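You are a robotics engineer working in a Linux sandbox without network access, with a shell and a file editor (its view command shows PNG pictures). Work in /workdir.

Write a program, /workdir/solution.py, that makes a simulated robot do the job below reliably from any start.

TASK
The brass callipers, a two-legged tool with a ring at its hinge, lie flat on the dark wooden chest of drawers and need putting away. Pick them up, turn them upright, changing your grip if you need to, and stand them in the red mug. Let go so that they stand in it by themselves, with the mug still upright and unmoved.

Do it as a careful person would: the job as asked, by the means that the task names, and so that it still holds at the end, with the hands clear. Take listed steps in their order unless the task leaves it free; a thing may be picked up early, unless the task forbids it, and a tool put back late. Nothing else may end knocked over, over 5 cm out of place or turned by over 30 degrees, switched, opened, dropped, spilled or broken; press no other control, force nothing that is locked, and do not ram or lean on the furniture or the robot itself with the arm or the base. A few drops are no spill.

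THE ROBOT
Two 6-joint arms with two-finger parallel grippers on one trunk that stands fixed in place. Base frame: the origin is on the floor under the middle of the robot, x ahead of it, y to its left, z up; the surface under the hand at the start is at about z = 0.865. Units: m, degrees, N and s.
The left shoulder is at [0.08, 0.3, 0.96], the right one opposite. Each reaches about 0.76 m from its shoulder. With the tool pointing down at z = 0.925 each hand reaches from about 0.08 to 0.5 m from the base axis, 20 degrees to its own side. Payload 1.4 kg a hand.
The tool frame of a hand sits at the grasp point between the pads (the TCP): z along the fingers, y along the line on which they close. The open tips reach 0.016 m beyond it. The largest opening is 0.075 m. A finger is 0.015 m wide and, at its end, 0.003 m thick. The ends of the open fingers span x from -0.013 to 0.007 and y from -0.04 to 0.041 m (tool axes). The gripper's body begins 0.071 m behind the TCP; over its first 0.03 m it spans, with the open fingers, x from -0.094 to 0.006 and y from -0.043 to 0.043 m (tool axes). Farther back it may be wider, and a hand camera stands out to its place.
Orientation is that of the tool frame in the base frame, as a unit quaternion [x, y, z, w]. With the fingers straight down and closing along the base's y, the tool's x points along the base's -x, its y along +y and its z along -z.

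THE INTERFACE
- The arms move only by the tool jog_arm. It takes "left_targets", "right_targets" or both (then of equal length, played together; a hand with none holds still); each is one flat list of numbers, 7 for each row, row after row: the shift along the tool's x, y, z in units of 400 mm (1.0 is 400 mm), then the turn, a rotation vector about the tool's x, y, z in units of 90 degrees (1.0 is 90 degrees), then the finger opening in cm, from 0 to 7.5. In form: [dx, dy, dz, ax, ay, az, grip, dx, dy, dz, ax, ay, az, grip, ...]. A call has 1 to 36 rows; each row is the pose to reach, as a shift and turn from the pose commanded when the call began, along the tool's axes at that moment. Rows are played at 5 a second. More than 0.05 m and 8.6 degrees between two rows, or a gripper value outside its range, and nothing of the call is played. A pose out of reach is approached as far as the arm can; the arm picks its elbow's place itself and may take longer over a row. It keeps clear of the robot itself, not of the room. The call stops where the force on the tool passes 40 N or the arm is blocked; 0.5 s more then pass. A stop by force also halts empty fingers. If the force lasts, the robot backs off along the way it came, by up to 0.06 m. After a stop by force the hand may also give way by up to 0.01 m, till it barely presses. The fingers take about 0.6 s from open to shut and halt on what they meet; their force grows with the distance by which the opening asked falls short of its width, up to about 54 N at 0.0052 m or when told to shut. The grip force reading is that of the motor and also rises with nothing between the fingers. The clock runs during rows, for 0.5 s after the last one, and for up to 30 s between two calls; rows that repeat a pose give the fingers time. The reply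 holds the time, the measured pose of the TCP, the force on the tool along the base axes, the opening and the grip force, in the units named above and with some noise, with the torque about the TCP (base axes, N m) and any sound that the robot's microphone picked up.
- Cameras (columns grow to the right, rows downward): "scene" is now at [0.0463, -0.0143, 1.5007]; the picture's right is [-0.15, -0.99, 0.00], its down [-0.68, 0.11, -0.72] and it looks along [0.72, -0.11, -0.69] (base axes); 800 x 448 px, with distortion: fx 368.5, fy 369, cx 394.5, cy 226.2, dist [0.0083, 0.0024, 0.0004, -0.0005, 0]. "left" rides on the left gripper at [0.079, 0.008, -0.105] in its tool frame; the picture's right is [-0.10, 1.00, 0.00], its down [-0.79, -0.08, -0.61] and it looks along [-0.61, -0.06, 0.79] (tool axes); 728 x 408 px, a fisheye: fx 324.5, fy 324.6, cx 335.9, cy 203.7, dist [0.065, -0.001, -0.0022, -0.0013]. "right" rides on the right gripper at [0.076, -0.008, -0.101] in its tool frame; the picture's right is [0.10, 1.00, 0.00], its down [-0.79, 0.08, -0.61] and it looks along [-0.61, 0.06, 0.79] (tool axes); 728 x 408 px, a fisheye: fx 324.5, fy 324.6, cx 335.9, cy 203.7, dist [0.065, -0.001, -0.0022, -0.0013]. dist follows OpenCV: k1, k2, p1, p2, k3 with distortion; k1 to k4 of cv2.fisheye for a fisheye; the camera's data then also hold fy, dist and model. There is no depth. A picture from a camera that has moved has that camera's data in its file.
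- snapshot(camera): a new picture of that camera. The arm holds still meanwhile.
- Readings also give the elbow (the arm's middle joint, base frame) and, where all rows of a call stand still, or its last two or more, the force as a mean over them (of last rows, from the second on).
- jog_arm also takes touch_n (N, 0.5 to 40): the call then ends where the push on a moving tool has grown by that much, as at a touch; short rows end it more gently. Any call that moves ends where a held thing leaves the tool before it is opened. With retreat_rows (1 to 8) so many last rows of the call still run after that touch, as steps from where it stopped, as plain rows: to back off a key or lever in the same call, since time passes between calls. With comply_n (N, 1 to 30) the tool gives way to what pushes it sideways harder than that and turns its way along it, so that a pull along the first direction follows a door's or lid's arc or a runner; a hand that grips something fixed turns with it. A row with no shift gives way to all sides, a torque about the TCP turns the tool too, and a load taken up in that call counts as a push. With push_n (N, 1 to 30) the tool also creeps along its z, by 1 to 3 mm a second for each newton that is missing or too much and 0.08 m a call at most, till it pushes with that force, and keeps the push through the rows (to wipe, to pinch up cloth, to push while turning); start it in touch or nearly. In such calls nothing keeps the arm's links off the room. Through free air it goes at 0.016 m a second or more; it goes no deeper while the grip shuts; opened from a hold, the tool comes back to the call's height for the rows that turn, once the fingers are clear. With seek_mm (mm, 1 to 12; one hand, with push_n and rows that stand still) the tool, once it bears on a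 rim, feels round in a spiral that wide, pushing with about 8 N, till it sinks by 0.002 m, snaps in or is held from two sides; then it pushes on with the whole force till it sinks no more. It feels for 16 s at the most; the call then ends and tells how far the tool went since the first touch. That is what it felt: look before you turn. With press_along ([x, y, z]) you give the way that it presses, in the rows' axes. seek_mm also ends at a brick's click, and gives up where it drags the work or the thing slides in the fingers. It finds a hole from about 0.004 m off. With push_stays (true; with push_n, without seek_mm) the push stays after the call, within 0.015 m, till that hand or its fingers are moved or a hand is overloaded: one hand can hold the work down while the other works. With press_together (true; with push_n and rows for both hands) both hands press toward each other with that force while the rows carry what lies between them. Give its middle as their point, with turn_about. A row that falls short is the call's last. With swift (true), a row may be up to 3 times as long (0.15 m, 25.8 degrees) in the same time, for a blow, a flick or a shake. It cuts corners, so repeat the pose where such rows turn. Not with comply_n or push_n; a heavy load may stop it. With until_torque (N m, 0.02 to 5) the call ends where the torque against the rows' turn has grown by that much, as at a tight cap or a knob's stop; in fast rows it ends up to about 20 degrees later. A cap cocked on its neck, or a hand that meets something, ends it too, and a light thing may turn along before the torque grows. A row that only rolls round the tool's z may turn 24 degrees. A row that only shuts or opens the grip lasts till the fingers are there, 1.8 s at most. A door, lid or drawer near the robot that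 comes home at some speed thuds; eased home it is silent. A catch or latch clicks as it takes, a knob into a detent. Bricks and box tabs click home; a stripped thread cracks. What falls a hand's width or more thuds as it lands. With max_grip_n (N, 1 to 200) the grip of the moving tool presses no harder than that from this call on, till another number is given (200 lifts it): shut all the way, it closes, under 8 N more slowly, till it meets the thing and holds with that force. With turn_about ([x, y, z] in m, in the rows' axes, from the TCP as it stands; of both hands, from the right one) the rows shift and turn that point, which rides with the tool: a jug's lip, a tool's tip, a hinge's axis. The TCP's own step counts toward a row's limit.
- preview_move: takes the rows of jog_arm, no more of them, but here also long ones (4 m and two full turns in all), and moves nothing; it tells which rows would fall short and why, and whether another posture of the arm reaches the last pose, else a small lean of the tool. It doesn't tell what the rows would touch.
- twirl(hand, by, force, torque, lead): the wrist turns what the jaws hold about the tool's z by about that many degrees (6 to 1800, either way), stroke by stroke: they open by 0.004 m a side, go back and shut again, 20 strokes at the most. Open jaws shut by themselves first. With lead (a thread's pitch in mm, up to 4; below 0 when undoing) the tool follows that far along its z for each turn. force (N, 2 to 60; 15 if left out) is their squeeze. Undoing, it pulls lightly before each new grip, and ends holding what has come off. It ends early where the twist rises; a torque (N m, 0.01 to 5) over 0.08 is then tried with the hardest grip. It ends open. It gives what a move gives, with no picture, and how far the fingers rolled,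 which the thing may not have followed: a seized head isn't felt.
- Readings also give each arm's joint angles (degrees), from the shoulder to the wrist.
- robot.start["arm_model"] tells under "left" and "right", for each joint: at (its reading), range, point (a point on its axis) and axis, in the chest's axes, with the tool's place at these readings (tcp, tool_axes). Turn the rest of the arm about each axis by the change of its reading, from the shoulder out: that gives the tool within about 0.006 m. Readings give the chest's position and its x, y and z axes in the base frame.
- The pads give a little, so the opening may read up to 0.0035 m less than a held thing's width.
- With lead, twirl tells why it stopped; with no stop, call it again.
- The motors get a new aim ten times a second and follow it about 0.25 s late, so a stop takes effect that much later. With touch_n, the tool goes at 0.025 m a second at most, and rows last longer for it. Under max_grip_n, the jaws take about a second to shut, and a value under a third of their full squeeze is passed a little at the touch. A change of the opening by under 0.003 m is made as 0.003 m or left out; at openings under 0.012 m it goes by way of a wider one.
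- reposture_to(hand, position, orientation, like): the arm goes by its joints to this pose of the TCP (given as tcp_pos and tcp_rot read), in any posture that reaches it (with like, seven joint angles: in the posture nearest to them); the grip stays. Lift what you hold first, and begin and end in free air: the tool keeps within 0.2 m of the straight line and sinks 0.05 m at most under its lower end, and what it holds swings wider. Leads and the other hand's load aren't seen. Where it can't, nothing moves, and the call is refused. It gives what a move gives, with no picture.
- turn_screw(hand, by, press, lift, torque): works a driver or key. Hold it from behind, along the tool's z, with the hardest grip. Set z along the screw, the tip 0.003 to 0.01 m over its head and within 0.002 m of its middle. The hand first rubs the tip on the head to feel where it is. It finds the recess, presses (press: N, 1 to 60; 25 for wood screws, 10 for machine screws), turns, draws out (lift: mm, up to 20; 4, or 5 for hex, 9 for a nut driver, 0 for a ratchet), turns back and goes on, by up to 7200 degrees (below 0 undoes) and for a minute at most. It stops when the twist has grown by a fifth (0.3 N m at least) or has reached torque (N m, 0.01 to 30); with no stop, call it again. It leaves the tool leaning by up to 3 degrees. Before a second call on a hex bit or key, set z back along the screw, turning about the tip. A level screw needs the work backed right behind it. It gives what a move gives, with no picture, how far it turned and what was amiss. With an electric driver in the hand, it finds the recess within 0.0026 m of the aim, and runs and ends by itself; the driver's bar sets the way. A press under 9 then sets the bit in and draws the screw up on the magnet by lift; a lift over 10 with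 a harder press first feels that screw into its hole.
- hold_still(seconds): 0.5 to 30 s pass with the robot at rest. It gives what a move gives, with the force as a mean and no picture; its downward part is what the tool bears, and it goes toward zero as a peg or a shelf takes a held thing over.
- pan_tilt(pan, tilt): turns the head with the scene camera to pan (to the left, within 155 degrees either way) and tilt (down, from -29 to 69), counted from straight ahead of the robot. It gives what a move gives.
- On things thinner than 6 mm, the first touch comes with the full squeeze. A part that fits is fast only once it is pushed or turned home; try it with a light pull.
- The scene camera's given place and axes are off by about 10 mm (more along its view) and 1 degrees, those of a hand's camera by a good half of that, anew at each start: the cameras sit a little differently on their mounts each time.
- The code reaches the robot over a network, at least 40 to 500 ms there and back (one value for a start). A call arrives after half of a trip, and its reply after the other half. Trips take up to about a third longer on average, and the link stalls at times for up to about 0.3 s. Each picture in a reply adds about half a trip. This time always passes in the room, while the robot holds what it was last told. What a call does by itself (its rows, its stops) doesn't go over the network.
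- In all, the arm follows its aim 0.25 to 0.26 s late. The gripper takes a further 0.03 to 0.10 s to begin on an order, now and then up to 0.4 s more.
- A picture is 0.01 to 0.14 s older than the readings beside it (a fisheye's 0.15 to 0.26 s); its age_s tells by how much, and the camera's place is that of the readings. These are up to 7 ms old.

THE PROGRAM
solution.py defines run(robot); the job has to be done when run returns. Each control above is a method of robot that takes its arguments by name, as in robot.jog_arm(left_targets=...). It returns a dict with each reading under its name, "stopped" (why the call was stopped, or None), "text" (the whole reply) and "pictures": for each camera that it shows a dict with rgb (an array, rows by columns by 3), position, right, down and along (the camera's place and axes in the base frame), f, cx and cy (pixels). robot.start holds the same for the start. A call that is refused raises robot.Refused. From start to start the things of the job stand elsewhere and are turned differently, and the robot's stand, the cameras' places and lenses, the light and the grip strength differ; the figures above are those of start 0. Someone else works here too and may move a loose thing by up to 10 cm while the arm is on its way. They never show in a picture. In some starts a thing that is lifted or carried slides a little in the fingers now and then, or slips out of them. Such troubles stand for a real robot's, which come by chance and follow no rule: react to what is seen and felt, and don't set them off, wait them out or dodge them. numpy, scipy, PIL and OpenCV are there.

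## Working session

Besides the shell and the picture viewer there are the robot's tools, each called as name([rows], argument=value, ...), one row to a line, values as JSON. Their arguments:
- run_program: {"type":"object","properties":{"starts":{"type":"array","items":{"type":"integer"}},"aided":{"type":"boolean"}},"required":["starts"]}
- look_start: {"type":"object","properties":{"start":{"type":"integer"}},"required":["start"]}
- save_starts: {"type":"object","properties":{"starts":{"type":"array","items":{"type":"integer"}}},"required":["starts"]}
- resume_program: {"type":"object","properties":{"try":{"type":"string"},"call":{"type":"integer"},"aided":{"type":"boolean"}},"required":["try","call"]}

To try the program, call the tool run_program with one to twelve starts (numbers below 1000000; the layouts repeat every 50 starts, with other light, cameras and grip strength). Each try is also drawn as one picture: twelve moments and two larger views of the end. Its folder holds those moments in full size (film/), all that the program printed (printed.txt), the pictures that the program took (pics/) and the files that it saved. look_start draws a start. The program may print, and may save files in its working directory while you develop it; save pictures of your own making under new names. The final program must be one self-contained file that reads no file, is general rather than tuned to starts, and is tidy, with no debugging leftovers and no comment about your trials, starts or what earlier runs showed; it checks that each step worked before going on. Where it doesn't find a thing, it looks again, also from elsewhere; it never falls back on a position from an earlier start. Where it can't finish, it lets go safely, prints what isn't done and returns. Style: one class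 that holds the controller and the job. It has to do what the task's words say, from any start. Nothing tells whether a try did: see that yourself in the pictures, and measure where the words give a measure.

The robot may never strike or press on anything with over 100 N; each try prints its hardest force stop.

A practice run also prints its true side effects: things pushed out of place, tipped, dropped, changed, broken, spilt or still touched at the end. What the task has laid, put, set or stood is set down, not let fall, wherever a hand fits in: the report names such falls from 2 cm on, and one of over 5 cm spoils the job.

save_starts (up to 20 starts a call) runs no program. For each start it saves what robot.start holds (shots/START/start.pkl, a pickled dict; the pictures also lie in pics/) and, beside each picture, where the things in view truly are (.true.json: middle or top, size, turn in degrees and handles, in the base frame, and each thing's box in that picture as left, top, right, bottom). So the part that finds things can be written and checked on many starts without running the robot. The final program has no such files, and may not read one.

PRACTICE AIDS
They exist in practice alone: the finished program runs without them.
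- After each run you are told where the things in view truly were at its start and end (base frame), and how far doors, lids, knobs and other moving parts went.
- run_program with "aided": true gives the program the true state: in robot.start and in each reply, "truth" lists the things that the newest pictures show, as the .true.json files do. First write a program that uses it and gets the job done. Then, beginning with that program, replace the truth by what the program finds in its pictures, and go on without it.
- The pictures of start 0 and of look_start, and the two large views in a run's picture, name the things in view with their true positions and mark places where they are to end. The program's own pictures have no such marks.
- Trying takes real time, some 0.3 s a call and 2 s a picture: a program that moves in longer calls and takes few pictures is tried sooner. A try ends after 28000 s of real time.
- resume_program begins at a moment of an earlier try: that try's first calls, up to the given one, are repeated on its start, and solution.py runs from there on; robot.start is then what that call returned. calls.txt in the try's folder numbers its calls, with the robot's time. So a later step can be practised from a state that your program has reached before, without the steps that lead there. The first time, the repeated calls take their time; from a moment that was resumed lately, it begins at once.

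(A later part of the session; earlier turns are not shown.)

```bash
cd /workdir; ls; ls dev dev/src; wc -l dev/src/*; cat dev/src/a_head.py
```

```text
__pycache__
dev
log.txt
pics
runs
shots
solution.py
start0
dev:
acc.py
b_job_v1.py
brief.sh
build.sh
cam.py
e.py
e1.py
e2.py
e3.py
e4.py
e5.py
ed.py
fits.py
kin.py
lib.py
m0.png
m1.png
m2.png
mont.py
mugs.py
own.py
own2.py
p1.py
show.sh
sim.py
sim2.sh
src
src_v3
src_v4
src_v5
summ.py
t1.py
t2.py
t3.py
t4.py
t5.py
t6.py
v1.py
v10.py
v2.py
v3.py
v4.py
v5.py
v6.py
v7.py
v8.py
v9.py
z.png
z1.png
z2.png

dev/src:
a_head.py
b_job.py
c_dev.py
  423 dev/src/a_head.py
  910 dev/src/b_job.py
   42 dev/src/c_dev.py
 1375 total
"""Stand the brass callipers, ring up, in the red mug.

The callipers are carried by their hinge, taken from above so that the legs hang down once the
hand is level.  Where the hinge is beyond such a grip they are first drawn nearer by the legs.
Things are found by fitting their outlines to the pictures, and the free hand's camera guides
the tips into the mug.  After every slide or setback the job goes on from a fresh look.

A pose is a place and a matrix of axes; a load is the callipers' pose in the tool frame.
Units are metres and degrees.
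"""
from collections import namedtuple
from contextlib import suppress
from itertools import product

import cv2
import numpy as np
from scipy import ndimage
from scipy.spatial.transform import Rotation

TOP = 0.865                       # height of the chest's top
UP = np.array([0.0, 0.0, 1.0])
SIDE = {'left': 1, 'right': -1}
OTHER = {'left': 'right', 'right': 'left'}
SHOULDER = {hand: np.array([0.06, 0.3 * side, 0.96]) for hand, side in SIDE.items()}
HAND_EYE = np.array([0.079, 0.0, -0.105])     # a hand's camera in its tool frame
WRIST = np.array([-0.044, 0.0, -0.1665])      # and its wrist


# ------------------------------------------------------------------------------------ geometry

def turn(axis, degrees):
    """Rotation matrices about one base axis, for a number or an array of angles."""
    angle = np.radians(np.asarray(degrees, float))
    vector = angle.reshape(-1, 1) * np.eye(3)['xyz'.index(axis)]
    return Rotation.from_rotvec(vector).as_matrix().reshape(angle.shape + (3, 3))


def orient(yaw, tilt):
    """Tool axes with the fingers tilted from straight down toward the heading yaw."""
    return turn('z', yaw) @ turn('y', -np.asarray(tilt, float)) @ np.diag([-1.0, 1.0, -1.0])


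def rotation(vector):
    return Rotation.from_rotvec(vector, degrees=True).as_matrix()


def rotation_vector(matrix):
    return Rotation.from_matrix(matrix).as_rotvec(degrees=True)


def carry(points, pos, rot):
    """Points of a body in the base frame, for one pose of it or for an array of poses."""
    return np.asarray(points) @ np.swapaxes(rot, -1, -2) + np.asarray(pos)[..., None, :]


def carry_balls(balls, pos, rot):
    """The same for balls (x, y, z, radius) and one pose."""
    return np.c_[carry(balls[:, :3], pos, rot), balls[:, 3]]


def unit(vector):
    return vector / np.linalg.norm(vector, axis=-1, keepdims=True)


def heading(vector):
    return np.degrees(np.arctan2(vector[..., 1], vector[..., 0]))


def wrap(degrees):
    return (degrees + 180) % 360 - 180


def circle(centre, radius, axis, count=32):
    """Points of a circle round one of the axes."""
    angle = np.linspace(0, 2 * np.pi, count, endpoint=False)[:, None]
    first, second = np.roll(np.eye(3), -'xyz'.index(axis), 0)[1:]
    return np.asarray(centre) + radius * (np.cos(angle) * first + np.sin(angle) * second)


def joint_margin(hand, pos, rot):
    """Degrees that the tightest joint has left at these tool poses; negative out of reach."""
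    wrist = pos + rot @ WRIST - SHOULDER[hand]
    x, y, z = np.moveaxis(turn('z', -heading(wrist)) @ rot, -1, 0)
    pitch = np.arctan2(z[..., 0], z[..., 2]) % (2 * np.pi)
    out = np.hypot(wrist[..., 0], wrist[..., 1]) - 0.02 - 0.074 * np.sin(pitch)
    rise = wrist[..., 2] - 0.074 * np.cos(pitch)
    upper, lower = 0.264, 0.2523
    cosine = (out ** 2 + rise ** 2 - upper ** 2 - lower ** 2) / (2 * upper * lower)
    bend = np.arccos(np.clip(cosine, -1, 1))
    shoulder = np.arctan2(out, rise) - np.arctan2(lower * np.sin(bend), upper + lower * cosine)
    nod = np.degrees(pitch - shoulder - bend) - 13.76
    across = np.stack([np.cos(pitch), 0 * pitch, -np.sin(pitch)], -1)
    roll = np.degrees(np.arctan2((y * across).sum(-1), (x * across).sum(-1)))
    swing = np.degrees(np.arcsin(np.clip(z[..., 1], -1, 1)))
    return np.min([np.degrees(bend) - 10, 155 - np.degrees(bend), 88 - abs(nod),
                   80 - abs(swing), 118 - abs(roll)], 0)


# -------------------------------------------------------------------------------------- shapes
# A shape is a list of convex parts, each given by points.  The callipers' frame sits in the
# hinge, x toward the ring and z across their flat; the mug's sits under its middle.

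LEG_LENGTH = 0.1295
HINGE_RADIUS = 0.0112
LEG = [(-0.004, 0.0048, 0.0036), (-0.0965, 0.0213, 0.0036), (-LEG_LENGTH, 0.0248, 0.0018)]
CALLIPERS = [np.vstack([circle([x, side * y, 0], r, 'x', 12) for x, y, r in LEG[i:i + 2]])
             for side in (1, -1) for i in (0, 1)]
CALLIPERS += [np.vstack([circle([0, 0, z], HINGE_RADIUS, 'z') for z in (0.003, 0.004)]),
              np.vstack([circle([x, 0, 0], 0.0043, 'x', 12) for x in (0.005, 0.0325)])]
TIPS = np.array([-LEG_LENGTH, 0, 0])
BALANCE = np.array([-0.035, 0, 0])
CALLIPERS_BALLS = np.array([(x, side * y, 0, r) for side in (1, -1) for x, y, r in (
    (0.043, 0, 0.016), (0.02, 0, 0.006), (0, 0, 0.011), (-0.03, 0.009, 0.004),
    (-0.06, 0.015, 0.004), (-0.095, 0.021, 0.004), (-LEG_LENGTH, 0.025, 0.002))])
LYING_HEIGHT = TOP + 0.005

MUG_RADIUS, MUG_HEIGHT, MUG_DEPTH = 0.039, 0.095, 0.088
MUG_RIM = [circle([0, 0, MUG_HEIGHT], MUG_RADIUS, 'z', 48)]
MUG_WALL = [np.vstack([circle([0, 0, 0], MUG_RADIUS - 0.004, 'z', 48),
                       circle([0, 0, 0.005], MUG_RADIUS, 'z', 48), MUG_RIM[0]])]


def finger_ends(gap):
    """The last 30 mm of both fingers, in the tool frame."""
    sections = [(0.016, 0.003, 0.004, 0.0026), (0.0145, -0.0054, 0.0066, 0.0026),
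                (0.006, -0.0138, 0.0066, 0.004), (-0.016, -0.0285, 0.0066, 0.0086)]
    return [np.array([[x, side * (gap / 2 + y), z] for z, back, front, thick in sections
                      for x in (back, front) for y in (0, thick)]) for side in (1, -1)]


def hand_balls(gap):
    """Balls (x, y, z, radius) that cover a hand and its camera; the fingertips come first."""
    fingers = [(x, side * (gap / 2 + y), z, r) for x, y, z, r in (
        (0, 0.002, 0.009, 0.007), (-0.008, 0.004, -0.014, 0.015), (-0.016, 0.006, -0.048, 0.024))
        for side in (1, -1)]
    body = [(-0.02, 0.03, -0.085, 0.026), (-0.02, -0.03, -0.085, 0.026), (-0.044, 0, -0.11, 0.05),
            (-0.044, 0, -0.17, 0.05), (0.04, 0, -0.115, 0.015), (0.087, 0, -0.113, 0.022)]
    return np.array(fingers + body)


# -------------------------------------------------------------------------------------- vision

def view_of(picture):
    """A picture with its camera as arrays."""
    axes = np.array([picture['right'], picture['down'], picture['along']], float).T
    left, _, right = np.linalg.svd(axes)
    return {'rgb': picture['rgb'].astype(np.float32), 'rot': left @ right,
            'pos': np.array(picture['position'], float),
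            'focal': np.array([picture['f'], picture.get('fy', picture['f'])]),
            'centre': np.array([picture['cx'], picture['cy']]),
            'dist': list(picture.get('dist', [])) + [0.0] * 5,
            'fisheye': picture.get('model') == 'fisheye'}


def project(view, points):
    """The pixels at which the camera sees these points."""
    x, y, z = np.moveaxis((points - view['pos']) @ view['rot'], -1, 0)
    k = view['dist']
    if view['fisheye']:
        radius = np.hypot(x, y) + 1e-12
        angle = np.arctan2(radius, z)
        gain = angle * np.polyval([k[3], k[2], k[1], k[0], 1], np.minimum(angle, 1.4) ** 2) / radius
        u, v = x * gain, y * gain
    else:
        x, y = x / np.maximum(z, 1e-3), y / np.maximum(z, 1e-3)
        square = x * x + y * y
        gain = np.polyval([k[4], k[1], k[0], 1], np.minimum(square, 3))
        u = x * gain + 2 * k[2] * x * y + k[3] * (square + 2 * x * x)
        v = y * gain + 2 * k[3] * x * y + k[2] * (square + 2 * y * y)
    return np.stack([u, v], -1) * view['focal'] + view['centre']


def sample(image, pixels, outside=0.0):
    """The image's values at these pixels."""
    if image.ndim == 3:
        return np.stack([sample(plane, pixels, outside) for plane in np.moveaxis(image, -1, 0)], -1)
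    return ndimage.map_coordinates(image, [pixels[..., 1], pixels[..., 0]], order=1, cval=outside)


def plane_grid(xs, ys, z):
    x, y = np.meshgrid(xs, ys, indexing='ij')
    return np.stack([x, y, np.full_like(x, z)], -1)


def wood_colour(view):
    """The middle colour of the brown that the camera sees on the work top, or None."""
    grid = plane_grid(np.arange(0.40, 0.70, 0.005), np.arange(-0.40, 0.25, 0.005), TOP)
    colours = sample(view['rgb'], project(view, grid)).reshape(-1, 3)
    r, g, b = colours.T
    brown = (r - b > 0.4 * r + 5) & (g - b > 0.15 * (r - b)) & (g - b < 0.63 * (r - b))
    return np.median(colours[brown], 0) if brown.sum() > 300 else None


def colour_maps(view, wood):
    """How much each pixel looks like brass, red or white glaze, a finger or clutter, 0 to 1."""
    r, g, b = np.moveaxis(cv2.GaussianBlur(view['rgb'], (0, 0), 0.6), -1, 0)
    yellow = g - b - (r - b) * (wood[1] - wood[2]) / (wood[0] - wood[2])
    brass = np.minimum(yellow, 2 * (r - g)) / (r + g + 60) / 0.09
    red = np.minimum(-yellow / (r + 40) / 0.2, (r - g) / (r + 20) / 0.5)
    white = (np.minimum(g, b) - wood[2]) / (1.5 * wood[0])
    tint = (np.maximum(r, g) - b) / (wood[0] - wood[2])
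    finger = np.minimum(1.15 - tint / 0.8, 1.7 - g / wood[0])
    clutter = np.maximum(np.minimum(1.5 - tint / 0.5, 2 - g / wood[1]),
                         abs(yellow) / (r + g + 60) / 0.12)
    maps = {'brass': brass, 'red': red, 'white': white, 'finger': finger, 'clutter': clutter}
    return {name: np.clip(image, 0, 1).astype(np.float32) for name, image in maps.items()}


def silhouette(view, parts, pos, rot, spacing=3.0):
    """Points round a shape as the camera sees it, and their outward normals in the picture."""
    eye = (view['pos'] - pos) @ rot
    middle = np.vstack(parts).mean(0) - eye
    ahead = unit(middle)
    right = unit(np.cross(ahead, [0.31, 0.52, 0.79]))
    frame = np.stack([right, np.cross(ahead, right), ahead], -1)

    def flatten(points):
        local = (points - eye) @ frame
        return (local[:, :2] / local[:, 2:] * view['focal'][0]).astype(np.float32)

    hulls = [part[cv2.convexHull(flatten(part), returnPoints=False)[:, 0]] for part in parts]
    flats = [flatten(hull) for hull in hulls]
    points, tangents = [], []
    for hull, flat in zip(hulls, flats):
        edges = np.roll(hull, -1, 0) - hull
        ends = np.r_[0, np.cumsum(np.linalg.norm(np.roll(flat, -1, 0) - flat, axis=1))]
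        where = np.interp(np.arange(0.5, ends[-1], spacing), ends, np.arange(len(ends)))
        index = where.astype(int) % len(hull)
        along = hull[index] + edges[index] * (where % 1)[:, None]
        keep = [all(cv2.pointPolygonTest(other, p.tolist(), True) < 0.3 for other in flats
                    if other is not flat) for p in flatten(along)]
        points.append(along[keep])
        tangents.append(unit(edges[index][keep]))
    points, tangents = np.vstack(points), np.vstack(tangents)
    step = unit(project(view, carry(points + 1e-4 * tangents, pos, rot))
                - project(view, carry(points, pos, rot)))
    return points, np.stack([step[:, 1], -step[:, 0]], -1)


def fit_outline(view, layers, pos, rot, spread, reaches):
    """Move a shape till its outline lies on the edges of the pictures that go with it.

    layers holds (image, parts) pairs, spread the expected error of the given pose (three
    shifts, three turns, base axes) and reaches how many pixels to search in each round.
    Gives the pose and, for each layer, the share of the outline that found its edge.
    """
    spread = np.asarray(spread, float)

    def place(x):
        return pos + x[:3] * spread[:3], rotation(x[3:6] * spread[3:]) @ rot

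    x = np.zeros(7)               # the pose's change, then how far blur moves all edges out
    for reach in reaches:
        offsets = np.arange(-reach - 1, reach + 1.1, 0.25)
        rows, misses, strengths = [], [], []
        for image, parts in layers:
            points, normals = silhouette(view, parts, *place(x))
            pixels = project(view, carry(points, *place(x)))
            lines = pixels[:, None] + normals[:, None] * offsets[:, None]
            profile = sample(image, lines, np.nan)
            drop = np.nan_to_num(profile[:, :-8] - profile[:, 8:])
            drop = ndimage.gaussian_filter1d(drop, 1.5, axis=1)
            best = np.argmax(drop * np.exp(-0.5 * (offsets[4:-4] / reach) ** 2), 1)
            misses.append(offsets[4:-4][best] - 0.5 * x[6])
            strengths.append(np.clip((drop.max(1) - 0.08) / 0.15, 0, 1))
            moved = [project(view, carry(points, *place(x + 0.01 * e))) for e in np.eye(7)[:6]]
            outward = ((moved - pixels) * normals).sum(-1).T / 0.01
            rows.append(np.c_[outward, np.full(len(best), 0.5)])
        slope, miss, strength = np.vstack(rows), np.hstack(misses), np.hstack(strengths)
        step = np.zeros(7)
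        for scale in np.linspace(reach, max(0.7, reach / 4), 5):
            weight = strength / (1 + ((miss - slope @ step) / scale) ** 2) ** 2 / 2
            weighted = slope.T * weight
            step = np.linalg.solve(weighted @ slope + np.eye(7), weighted @ miss - x)
        x += step
    shares = [np.mean(s * (abs(m - r @ step) < 1.5)) for r, m, s in zip(rows, misses, strengths)]
    return *place(x), shares


def search_callipers(view, brass, xs, ys, yaws, step=0.002):
    """The best match of callipers lying with the hinge within xs and ys: score, place, heading."""
    pad = 0.15
    grid = plane_grid(np.arange(xs[0] - pad, xs[1] + pad, step),
                      np.arange(ys[0] - pad, ys[1] + pad, step), LYING_HEIGHT)
    flat = cv2.GaussianBlur(sample(brass, project(view, grid)), (0, 0), 1.0)
    border = int(pad / step)
    hinges = np.argwhere(cv2.blur(flat, (5, 5))[border:-border, border:-border] > 0.25) + border
    along = np.linspace(-0.045, -0.122, 12)
    spine = np.interp(-along, [-x for x, _, _ in LEG], [y for _, y, _ in LEG])
    lines = [np.c_[along, spine], np.c_[along, -spine]]
    lines.append(np.c_[np.linspace(-0.008, 0.025, 12), np.zeros(12)])
    flanks = np.array([0.011, 0.011, 0.018])[:, None, None] * [0, 1]
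    probes = np.array([lines, lines + flanks, lines - flanks])
    best = (0.0, None, None)
    for yaw in yaws if len(hinges) else []:
        shifts = np.rint(probes @ turn('z', yaw)[:2, :2].T / step).astype(int)
        cells = hinges[:, None, None, None] + shifts
        values = flat[cells[..., 0], cells[..., 1]]
        ridge = (values[:, 0] - values[:, 1:].max(1)).mean(-1)
        score = (ridge.min(-1) + ridge.mean(-1)) / 2
        if score.max() > best[0]:
            best = (score.max(), grid[tuple(hinges[score.argmax()])], yaw)
    return best


def search_mug(view, maps, places):
    """The best match of the mug standing at one of these places: score and place."""
    facing = turn('z', heading(view['pos'] - places))
    ring = circle([0, 0, 0], 1, 'z', 16)
    near = ring[ring[:, 0] > 0.3] * MUG_RADIUS
    wall = np.vstack([near + z * UP for z in (0.015, 0.045, 0.075)])
    beside = [[0, side * (MUG_RADIUS + 0.012), z] for side in (1, -1) for z in (0.02, 0.05, 0.08)]
    mouth = ring * (MUG_RADIUS - 0.006) + MUG_HEIGHT * UP

    def mean(name, points):
        return sample(maps[name], project(view, carry(points, places, facing))).mean(-1)

    score = (mean('red', wall) - mean('red', beside) - mean('red', mouth)
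             + np.minimum(mean('white', mouth), 0.5)) / 1.5
    return score.max(), places[score.argmax()]


def handle_headings(view, red, mug):
    """The headings in which the mug's handle may point: where it is seen, or else hidden."""
    headings = np.arange(0, 360, 10)
    bow = [[r, 0, z] for r, z in ((0.056, 0.081), (0.066, 0.073), (0.071, 0.058), (0.068, 0.042),
                                  (0.058, 0.028))]
    pixels = project(view, carry(bow, mug, turn('z', headings)))
    body = cv2.convexHull(project(view, MUG_WALL[0] + mug).astype(np.float32))
    open_to_view = np.array([[cv2.pointPolygonTest(body, p.tolist(), True) < -2 for p in row]
                             for row in pixels])
    seen = sample(ndimage.maximum_filter(red, 3), pixels)
    score = ((np.minimum(seen, 0.6) - 0.3) * open_to_view).sum(1)
    return headings[score > score.max() - 0.65]


def front_edge(view):
    """Where the top ends toward the robot: a glint with the top drawer's dark gap below it."""
    xs = np.arange(0.22, 0.52, 0.001)
    scores = []
    for slope in np.arange(-0.048, 0.05, 0.006):
        grid = plane_grid(xs, np.arange(-0.2, 0.16, 0.004), TOP)
        grid[..., 0] += slope * grid[..., 1]
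        light = np.log(sample(view['rgb'], project(view, grid), np.nan).sum(-1) + 10)
        ridge = np.nan_to_num(light[3:-3] - (light[:-6] + light[6:]) / 2)
        line = np.clip(ridge, -0.15, 0.15).mean(1)
        scores.append(line[14:] - ndimage.minimum_filter1d(line, 7)[:-14])
    score = max(scores, key=np.max)
    return xs[17:-3][score > 0.85 * score.max()].max() - 0.005


def shelf_corner(view, white, edge):
    """The near corner of the pale shelf that rises from the top's left end."""
    ys = np.arange(0.0, 0.5, 0.002)
    pale = sample(white, project(view, plane_grid(edge + np.arange(0.2, 0.42, 0.01), ys, TOP)), 1)
    stretch = ndimage.minimum_filter1d(np.median(pale, 0), 15, origin=-7)[:-15]
    return np.array([edge + 0.13, ys[np.argmax(stretch > 0.7 * stretch.max())] - 0.01])


def finger_offset(view, image, pos, rot, gap):
    """How far from their read place the camera shows its own fingers, or None."""
    parts = finger_ends(gap)
    points, normals = silhouette(view, parts, pos, rot, 5)
    across, ahead = np.arange(-0.018, 0.0181, 0.002), np.arange(-0.024, 0.0241, 0.006)
    shifts = np.stack(np.meshgrid(across, across, ahead), -1).reshape(-1, 3) @ view['rot'].T
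    pixels = project(view, carry(points, pos + shifts, rot))
    score = (sample(image, pixels - 3 * normals) - sample(image, pixels + 3 * normals)).mean(1)
    found, _, (share,) = fit_outline(view, [(image, parts)], pos + shifts[score.argmax()], rot,
                                     [0.01] * 3 + [0.5] * 3, (6, 4, 2))
    return found - pos if share > 0.45 else None


def match_callipers(view, brass, pos, rot, shown=LEG_LENGTH):
    """How well callipers in each of these poses match, from the ring to this far down the legs."""
    down = np.linspace(0.012, shown - 0.003, 14)
    spine = np.interp(down, [-x for x, _, _ in LEG], [y for _, y, _ in LEG])
    probes = np.vstack([np.c_[-down, spine], np.c_[-down, -spine], [[0.015, 0], [0.025, 0]]])
    points = carry(np.c_[probes, np.zeros(len(probes))], pos, rot)
    axis = rot[..., None, :, 0]
    aside = unit(np.cross(axis, points - view['pos'])) * 0.011

    def seen(where):
        return sample(brass, project(view, where))

    score = (seen(points) - (seen(points + aside) + seen(points - aside)) / 2).mean(-1)
    if shown < LEG_LENGTH:
        return score
    ends = points[..., [13, 27], :]
    return score + 0.2 * (seen(ends) - seen(ends - 0.007 * axis)).mean(-1)


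def find_held(view, brass, tips, axes):
    """The tips' place, the axes and the share of outline found, for hanging callipers."""
    span = np.arange(-0.03, 0.0301, 0.002)
    aside = unit(np.cross(tips - view['pos'], UP))
    shifts = (span[:, None, None] * aside + span[9:-9:2, None] * UP).reshape(-1, 3)
    turns = np.array([axes @ turn('y', pitch) @ turn('z', roll)
                      for pitch, roll in product((-6, -3, 0, 3, 6), repeat=2)])
    rot = np.repeat(turns, len(shifts), 0)
    pos = tips + np.tile(shifts, (len(turns), 1)) - rot @ TIPS
    best = match_callipers(view, brass, pos, rot).argmax()
    pos, rot, (share,) = fit_outline(view, [(brass, CALLIPERS)], pos[best], rot[best],
                                     [0.003] * 3 + [2] * 3, (4, 3, 2, 2))
    return pos + rot @ TIPS, rot, share


def find_gripped(view, brass, hinge, axes):
    """The hinge's place, the axes and the share of outline found, from the holding hand's camera.

    The hinge stays between the fingertips, so its distance from the camera is kept.  A pose far
    from the given one has to fit clearly better than one close to it.
    """
    hinge, axes = (hinge - view['pos']) @ view['rot'], view['rot'].T @ axes
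    local = {**view, 'pos': np.zeros(3), 'rot': np.eye(3)}
    pitch, roll, down = (a.ravel() for a in np.meshgrid(
        np.arange(-44, 45, 4), np.arange(-24, 25, 3), np.arange(-0.021, 0.0091, 0.002)))
    pos, rot = hinge + down[:, None] * [0, 1, 0], axes @ turn('z', roll) @ turn('y', pitch)
    best = match_callipers(local, brass, pos, rot, 0.06).argmax()
    close, far = (fit_outline(local, [(brass, CALLIPERS)], *guess,
                              [0.002, 0.002, 0.0001, 3, 0.5, 3], (9, 9, 6, 4, 2))
                  for guess in ((hinge, axes), (pos[best], rot[best])))
    pos, rot, (share,) = far if far[2][0] > close[2][0] + 0.06 else close
    return view['pos'] + view['rot'] @ pos, view['rot'] @ rot, share
```

```bash
cd /workdir; sed -n 1,420p dev/src/b_job.py
```

```text
# ----------------------------------------------------------------------------------------- job

PINCH = np.array([0.0, 0.0, 0.016])     # the middle between the fingertips, in the tool frame

# A spot to grip: its place on the callipers, the fingers' turn and opening, the widths that
# they may close to, and their greatest tilt.
Spot = namedtuple('Spot', 'place slant opening widths steepest')
HINGE = Spot(np.zeros(3), 0, 0.046, (0.016, 0.026), 22)
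LEG_SPOTS = [Spot(np.array([x, side * y, 0]), -10 * side, 0.034, (0.003, 0.013), 42)
             for x, y in ((-0.075, 0.0175), (-0.09, 0.020)) for side in (1, -1)]
Grip = namedtuple('Grip', 'hand spot facing tilt')      # facing: 0 toward the ring, 180 the tips
Hold = namedtuple('Hold', 'hand taken load')            # taken: the tool's pose as it gripped

ATTEMPTS = 16
LOW = TOP + 0.05                        # a hand under this height rises before it travels
HOVER = 0.045                           # how far the tips pass above the mug's rim
HELD_UP = 0.012                         # a tool this far above its command is resting on something
BEST_TILT = 10                          # lays the ends of the fingers flat on the top
EMPTY = 0.003                           # fingers shut farther than this hold nothing
FIRST_PULLS = ((0, 0, 0), (-0.03, 0, 0), (-0.06, 0, 0), (0, 0.04, 0), (0, -0.04, 0))
ASIDES = (0, 8, -8, 16, -16, 25, 35, 45, -25)   # how far the hand may turn from its arm at the mug
MAP_XS, MAP_YS = np.arange(0.2, 0.95, 0.003), np.arange(-0.75, 0.45, 0.003)


class Setback(Exception):
    """A step did not work; the job goes on from a fresh look."""


def between(start, end, step, swing):
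    """Evenly spaced poses after start up to end, at most step (m) and swing (degrees) apart."""
    shift, spin = end[0] - start[0], rotation_vector(end[1] @ start[1].T)
    count = int(np.ceil(max(1, np.linalg.norm(shift) / step, np.linalg.norm(spin) / swing)))
    return [(start[0] + shift * part, rotation(spin * part) @ start[1])
            for part in np.arange(1, count + 1) / count]


def along_path(start, path, step=0.02, swing=5):
    """The places and the axes of such poses all along a path."""
    poses = []
    for first, second in zip([start, *path], path):
        poses += between(first, second, step, swing)
    return np.array([pos for pos, _ in poses]), np.array([rot for _, rot in poses])


def short_of(wanted, actual):
    """By how much actual falls short of wanted; zero where it does not."""
    return np.maximum(0, wanted - actual)


def blend(sightings):
    """The vector that best fits these (vector, rows that weigh its error) pairs."""
    return np.linalg.lstsq(np.vstack([rows for _, rows in sightings]),
                           np.hstack([rows @ vector for vector, rows in sightings]), rcond=None)[0]


def grip_pose(hinge, yaw, grip, height=0.0):
    """Tool poses with the fingertips at a height over a spot of the lying callipers."""
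    rot = orient(yaw + grip.facing + grip.spot.slant, grip.tilt)
    return hinge + turn('z', yaw) @ grip.spot.place + (height - 0.005) * UP - rot @ PINCH, rot


class CallipersJob:
    """The controller and the job."""

    def __init__(self, robot):
        self.robot = robot
        self.readings = robot.start
        self.aim = {hand: self.pose(hand) for hand in SIDE}
        self.opening = {hand: 0.075 for hand in SIDE}
        self.wood = dict.fromkeys(('scene', *SIDE), (80.0, 45.0, 15.0))
        self.mount = {}                   # by hand: where its camera shows the tool, tool axes
        self.scene_shift = np.zeros(3)    # brings the scene camera's places to the arm's
        self.mug = None
        self.columns = None               # mug and handle as upright cylinders (x, y, radius, top)
        self.edge = None                  # x of the top's front edge
        self.shelf = None                 # x and y of the corner of what stands at its left end
        self.clutter = None               # map of the top: distance to the nearest other thing
        self.pale = None                  # map of the top: where brass is hard to see
        self.map_origin = None
        self.berth = 0.06                 # room to keep; less once scene_shift is known
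        self.failed_grips = []
        self.hold = None
        self.seen_standing = False

    # ----------------------------------------------------------------------------------- motion

    def pose(self, hand):
        return (np.array(self.readings[hand + '_tcp_pos']),
                Rotation.from_quat(self.readings[hand + '_tcp_rot']).as_matrix())

    def gap(self, hand):
        return self.readings[hand + '_finger_gap']

    def move(self, hand, path, step=0.035, swing=7, rest=0, exact=True, **options):
        """Go through the poses of path in straight lines.

        A stop on the way is a setback; if exact, so is a pose that is out of reach.
        """
        poses = list(zip(*along_path(self.aim[hand], path, step, swing)))
        poses += poses[-1:] * rest
        while poses:
            batch, poses = poses[:36], poses[36:]
            origin, axes = self.aim[hand]
            rows = [np.r_[(pos - origin) @ axes / 0.4, rotation_vector(axes.T @ rot) / 90,
                          self.opening[hand] * 100] for pos, rot in batch]
            self.readings = self.robot.jog_arm(**{hand + '_targets': np.ravel(rows).tolist()},
                                               **options)
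            self.aim[hand] = batch[-1]
            if self.readings['stopped'] or 'out of reach' in self.readings['text']:
                self.aim[hand] = self.pose(hand)
                if self.readings['stopped'] or exact:
                    raise Setback(self.readings['stopped'] or f'the {hand} arm fell short')

    def shift(self, hand, by, **options):
        pos, rot = self.aim[hand]
        self.move(hand, [(pos + by, rot)], **options)

    def lag(self, hand):
        """How far the soft joints leave the tool from its command."""
        return self.pose(hand)[0] - self.aim[hand][0]

    def settle(self, hand, within=0.002, rounds=3):
        """Bring the tool to the pose last commanded, by commanding beyond it."""
        goal = self.aim[hand]
        for _ in range(rounds):
            pos, rot = self.pose(hand)
            miss, askew = goal[0] - pos, goal[1] @ rot.T
            if np.linalg.norm(miss) > 0.05:
                raise Setback(f'the {hand} arm did not get to its aim')
            if np.linalg.norm(miss) < within and np.linalg.norm(rotation_vector(askew)) < 1.5:
                return
            self.move(hand, [(self.aim[hand][0] + 0.85 * miss, askew @ self.aim[hand][1])], rest=1)

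    def steer(self, hand, place, within=None):
        """Go to a place from where the tool really is, then make up for its lag sideways."""
        self.shift(hand, place - self.pose(hand)[0], step=0.008)
        for _ in range(3 if within else 0):
            pos, rot = self.pose(hand)
            aside = (place - pos) @ rot[:, 1]
            if abs(aside) < within:
                return
            self.shift(hand, aside * rot[:, 1], rest=1)

    def set_opening(self, hand, opening, **options):
        self.opening[hand] = opening
        self.move(hand, [self.aim[hand]], rest=2, **options)

    def rise(self, hand, height):
        """Go straight up, tilting the fingers outward only as far as the wrist needs."""
        pos, rot = self.aim[hand]
        outward = turn('z', heading(pos - SHOULDER[hand]))
        path = []
        for up in (height / 3, height):
            rots = outward @ turn('y', -np.linspace(0, min(200 * up, 20), 9)) @ outward.T @ rot
            margins = np.minimum(joint_margin(hand, pos + up * UP, rots), 7)
            path.append((pos + up * UP, rots[margins.argmax()]))
        self.move(hand, path, step=0.015, exact=False)

    def room(self, pos, rot, balls):
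        """The least distance from a body's balls to the mug and the shelf, for each pose."""
        centres = carry(balls[:, :3], pos, rot)
        beside = np.linalg.norm(centres[..., None, :2] - self.columns[:, :2], axis=-1)
        above = centres[..., None, 2] - self.columns[:, 3]
        mug = np.hypot(np.maximum(beside - self.columns[:, 2], 0), np.maximum(above, 0)).min(-1)
        shelf = np.linalg.norm(np.maximum(self.shelf - centres[..., :2], 0), axis=-1)
        return (np.minimum(mug, shelf) - balls[:, 3]).min(-1)

    def travel(self, hand, goal, load=None, exact=True):
        """Go to a pose by the first of a few routes that is within reach and clear of things."""
        start = self.aim[hand]
        balls = hand_balls(self.opening[hand])
        if load is not None:
            balls = np.vstack([balls, carry_balls(CALLIPERS_BALLS, *load)])

        def drawn_in(pose, up, back, straighten=0.0):
            out = (pose[0] - SHOULDER[hand]) * [1, 1, 0]
            easy = orient(heading(out), max(25, np.degrees(np.arccos(-pose[1][2, 2]))))
            rot = rotation(straighten * rotation_vector(easy @ pose[1].T)) @ pose[1]
            return pose[0] + up * UP - back * unit(out), rot

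        detours = [(0.05, 0.02), (0.02, 0.07), (0.10, 0.05), (0.07, 0.12), (0.15, 0.10),
                   (0.06, 0.04, 0.5), (0.10, 0.05, 1), (0.15, 0.10, 1)]
        firsts, lasts = ([[]] + [[drawn_in(pose, *detour)] for detour in detours]
                         for pose in (start, goal))
        best, best_rating = None, -0.015 if exact else -np.inf
        for first, last in sorted(product(firsts, lasts), key=lambda pair: len(pair[0] + pair[1])):
            route = first + last + [goal]
            pos, rot = along_path(start, route)
            least = min(3, joint_margin(hand, *start), joint_margin(hand, *goal)) - 0.5
            rating = min(0, joint_margin(hand, pos, rot).min() - least) / 100
            if self.shelf is not None:
                ends = min(self.berth, self.room(*start, balls), self.room(*goal, balls))
                rating += min(0, self.room(pos, rot, balls).min() - ends + 0.002)
            lowest = (carry(balls[:, :3], pos, rot)[..., 2] - balls[:, 3]).min(-1)
            rating += min(0, lowest.min() - min(lowest[0], lowest[-1], TOP + 0.04) + 0.003)
            if rating > best_rating:
                best, best_rating = route, rating
            if rating == 0:
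                break
        if best is None:
            raise Setback(f'no clear way for the {hand} hand')
        self.move(hand, best, exact=exact)

    def park(self, hand, out=0.0):
        """Take an empty hand up and then back beside the trunk, out of the head's view."""
        pos = self.pose(hand)[0]
        home = np.array([0.25, (0.36 + out) * SIDE[hand], 0.99]), orient(0, 15)
        if np.linalg.norm(pos - home[0]) < 0.025:
            return
        if pos[2] < LOW:
            self.rise(hand, LOW + 0.02 - pos[2])
        self.travel(hand, home, exact=False)
        if np.linalg.norm(self.lag(hand)) > 0.012:
            self.aim[hand] = self.pose(hand)

    # ---------------------------------------------------------------------------------- looking

    def look(self, camera):
        """A new picture, with the camera's place put right as far as it is known, and its maps."""
        view = view_of(self.robot.snapshot(camera=camera)['pictures'][camera])
        wood = wood_colour(view)
        if wood is not None:
            self.wood[camera] = wood
        maps = colour_maps(view, self.wood[camera])
        if camera == 'scene':
            view['pos'] += self.scene_shift
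        elif camera in self.mount:
            view['pos'] -= self.pose(camera)[1] @ self.mount[camera]
        return view, maps

    def find_mug(self, view, maps, near=None):
        """The middle of the mug's mouth and its axes as this picture shows them, or None."""
        if near is None:
            places = plane_grid(np.arange(0.28, 0.85, 0.006), np.arange(-0.6, 0.4, 0.006), TOP)
            spread = [0.015, 0.015, 0.001, 0.5, 0.5, 0.01]
        else:
            ray, span = unit(near - view['pos']), np.arange(-0.06, 0.061, 0.004)
            aside = unit(np.cross(ray, UP))
            shifts = np.stack(np.meshgrid(span[5::5], span, span), -1)
            places = near + shifts @ [ray, aside, np.cross(aside, ray)]
            spread = [0.02, 0.02, 0.015, 4, 4, 0.01]
        score, place = search_mug(view, maps, places.reshape(-1, 3))
        if score < 0.4:
            return None
        layers = [(maps['red'], MUG_WALL), (maps['white'], MUG_RIM)]
        place, axes, shares = fit_outline(view, layers, place, np.eye(3), spread,
                                          (5, 3, 2) if near is None else (10, 7, 5, 3, 2))
        self.log('mug', round(score, 2), place, rotation_vector(axes), shares)  # DEV
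        return (place + MUG_HEIGHT * axes[:, 2], axes) if min(shares) > 0.3 else None

    def note_mug(self, view, maps):
        """Bring the mug's place up to date from a scene picture; tells whether it was seen."""
        found = self.find_mug(view, maps)
        if found is None:
            return False
        place = found[0] - MUG_HEIGHT * UP
        if self.mug is None or np.linalg.norm(place - self.mug) > 0.008:
            ways = turn('z', handle_headings(view, maps['red'], place))[:, :2, 0]
            handle = [[*(place[:2] + way * out), 0.013, TOP + 0.087]
                      for way, out in product(ways, (0.05, 0.065))]
            self.columns = np.array([[*place[:2], MUG_RADIUS, TOP + MUG_HEIGHT], *handle])
        self.mug = place
        return True

    def look_at_mug(self, camera):
        """A new picture and its maps, with the camera's place reckoned from the mug; or None."""
        view, maps = self.look(camera)
        if camera == 'scene':
            return (view, maps) if self.note_mug(view, maps) else None
        mug = self.find_mug(view, maps, self.mug)
        if mug is None:
            return None
        view['pos'] = self.mug + MUG_HEIGHT * UP + (view['pos'] - mug[0]) @ mug[1]
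        view['rot'] = mug[1].T @ view['rot']
        return view, maps

    def mug_has_moved(self, view, maps):
        before = self.mug
        return self.note_mug(view, maps) and np.linalg.norm(self.mug - before) > 0.008

    def find_lying(self, view, maps, least=0.5):
        """The hinge's place and the heading of the lying callipers in a scene picture, or None."""
        xs, ys = (self.edge - 0.01, self.edge + 0.5), (-0.68, 0.36)
        score, hinge, yaw = search_callipers(view, maps['brass'], xs, ys, np.arange(-180, 180, 3))
        if score < 0.15:
            return None
        hinge, axes, (share,) = fit_outline(
            view, [(maps['brass'], CALLIPERS)], hinge, turn('z', yaw),
            [0.01, 0.01, 0.001, 0.5, 0.5, 5], (3, 2, 2))
        self.log('lying', round(score, 2), hinge, heading(axes[:, 0]), share)  # DEV
        return (np.r_[hinge[:2], LYING_HEIGHT], heading(axes[:, 0])) if share > least else None

    def stands_in_mug(self, view, maps):
        """Whether a picture shows the callipers' hinge end sticking out of the mug."""
        way, lean, spin, back = np.array(list(product(
            range(0, 360, 5), range(0, 35, 2), (-24, -8, 8, 24, 90), (-0.005, 0.008, 0.02)))).T
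        rot = turn('z', way) @ turn('y', lean - 90) @ turn('x', spin)
        tips = self.mug + (MUG_HEIGHT - MUG_DEPTH) * UP - back[:, None] * turn('z', way)[..., 0]
        scores = match_callipers(view, maps['brass'], tips - rot @ TIPS, rot, shown=0.04)
        self.log('standing', scores.max(), np.c_[way, lean, spin, back * 1000][scores.argmax()])  # DEV
        return scores.max() > 0.5

    def map_top(self, view, maps, hinge, yaw):
        """Map how far each place on the top is from other things, and where it is pale."""
        grid = plane_grid(MAP_XS, MAP_YS, TOP)
        pixels = project(view, grid)
        self.map_origin = grid[0, 0]
        own = carry(CALLIPERS_BALLS[:, :3], hinge, turn('z', yaw))
        apart = np.linalg.norm(grid[..., None, :] - own, axis=-1) - CALLIPERS_BALLS[:, 3]
        other = (apart.min(-1) > 0.018) & (grid[..., 0] > self.edge + 0.02)
        taken = (cv2.GaussianBlur(sample(maps['clutter'], pixels, 1), (0, 0), 0.8) > 0.5) & other
        self.clutter = ndimage.distance_transform_edt(~taken) * 0.003
        self.pale = ((sample(maps['white'], pixels) > 0.3) & other).astype(float)
        self.keep('map', (taken, self.pale, self.edge, hinge, yaw, self.columns))  # DEV

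    def on_map(self, layer, points):
        return sample(layer, (points - self.map_origin)[..., 1::-1] / 0.003)

    def shift_scene(self, offset):
        """Move all that the head has seen, and will see, to where a hand finds it."""
        self.scene_shift = self.scene_shift + offset
        self.map_origin = self.map_origin + offset
        self.mug = self.mug + offset
        self.columns[:, :2] += offset[:2]
        self.shelf = self.shelf + offset[:2]
        self.edge += offset[0]
        self.berth = 0.035

    def survey(self):
        """Look over the top with both hands aside: the lying callipers, or None if they stand."""
        for pan, tilt, out in ((0, 55, 0), (20, 48, 0.08), (-25, 60, 0.08), (0, 42, 0.14)):
            for hand in SIDE:
                self.park(hand, out)
            if abs(np.subtract(self.readings['head pan, tilt'], (pan, tilt))).max() > 1.5:
                self.readings = self.robot.pan_tilt(pan=pan, tilt=tilt)
            sight = self.look_at_mug('scene')
            if sight is None:
                continue
            view, maps = sight
            self.edge = front_edge(view)
            self.shelf = shelf_corner(view, maps['white'], self.edge)
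            self.log('edge', self.edge, 'shelf', self.shelf)  # DEV
            standing = self.stands_in_mug(view, maps) or self.seen_standing
            lying = self.find_lying(view, maps, 0.8 if standing else 0.5)
            if lying is not None:
                self.seen_standing = False
                self.map_top(view, maps, *lying)
                return lying
            if standing:
                return None
        raise Setback('the mug or the callipers are not to be seen')

    def inspect(self, hand, hinge, yaw):
        """The pose of the lying callipers as the hand's own camera shows it.

        They lie level, so a slope of theirs is really the hand's, and their place allows for it.
        """
        view, maps = self.look(hand)
        pos, rot = self.pose(hand)
        if hand not in self.mount:
            offset = finger_offset(view, maps['finger'], pos, rot, self.gap(hand))
            if offset is None:
                raise Setback('the hand camera does not show the fingers clearly')
            self.mount[hand] = offset @ rot
            view['pos'] -= offset
            self.log('mount', self.mount[hand])  # DEV
        xs, ys = hinge[:2, None] + [-0.06, 0.06]
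        yaws = yaw + np.arange(-16, 17, 2)
        score, place, turned = search_callipers(view, maps['brass'], xs, ys, yaws)
        if score > 0.2:
            place, axes, (share,) = fit_outline(
                view, [(maps['brass'], CALLIPERS)], place, turn('z', turned),
                [0.02, 0.02, 0.012, 3, 3, 5], (12, 10, 7, 5, 3, 2))
            self.log('inspect', round(score, 2), place, rotation_vector(axes @ turn('z', -yaw)), share)  # DEV
            if share > 0.55:
                return pos + turn('z', heading(axes[:, 0])) @ axes.T @ (place - pos), axes
        raise Setback('the callipers are not where they were seen')

    def follow(self, hand, hinge, axes, shown):
        """Their pose from close by, where only so much of the legs is sure to show."""
        view, maps = self.look(hand)
        span = np.arange(-0.016, 0.0161, 0.002)
        places = hinge + plane_grid(span, span, 0).reshape(-1, 3)
        scores = match_callipers(view, maps['brass'], places, axes, shown)
        place, found, (share,) = fit_outline(
            view, [(maps['brass'], CALLIPERS)], places[scores.argmax()], axes,
            [0.01, 0.01, 0.002, 1, 1, 3], (12, 9, 6, 4, 2))
        self.log('follow', round(scores.max(), 2), place, place - hinge, rotation_vector(found @ axes.T), share)  # DEV
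        if share < 0.22:
            raise Setback('the callipers are not where they were seen')
        return place, found

    # --------------------------------------------------------------------------------- planning

    def grip_fits(self, hinge, yaw, grip, room):
        """Whether the hand can come down on callipers in these poses with this grip."""
        pos, rot = grip_pose(hinge, yaw, grip)
        return ((joint_margin(grip.hand, pos, rot) > 4)
                & (joint_margin(grip.hand, pos + 0.02 * UP, rot) > 2)
                & (self.room(pos, rot, hand_balls(grip.spot.opening)) > room))

    def hinge_tilt(self, hand, hinge, yaw, most, room=0.015):
        """The best tilt up to most at which the hand can take the hinge; infinite for none."""
        tilts = np.full(np.shape(yaw), np.inf)
        for tilt in sorted(range(2, most + 1, 2), key=lambda tilt: -abs(tilt - BEST_TILT + 0.5)):
            fits = self.grip_fits(hinge, yaw, Grip(hand, HINGE, 0, tilt), room)
            tilts = np.where(fits, tilt, tilts)
        pose = grip_pose(hinge, yaw, Grip(hand, HINGE, 0, 0))
        tips = carry(hand_balls(HINGE.opening)[:2, :3], *pose)
        return np.where(self.on_map(self.clutter, tips).min(-1) > 0.008, tilts, np.inf)

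    def standing_pose(self, hand, load, spares=(0.02, 0.012, 0.004)):
        """The tool pose that holds the callipers' tips in the mug's mouth, or None.

        They lean a little away from the hand, so that they have only a short way to the rim,
        and so far that the fingers never point above level.  Some reach is left to spare.
        """
        least_lean = np.degrees(np.arctan2(load[1][2, 0], -load[1][0, 0]))
```

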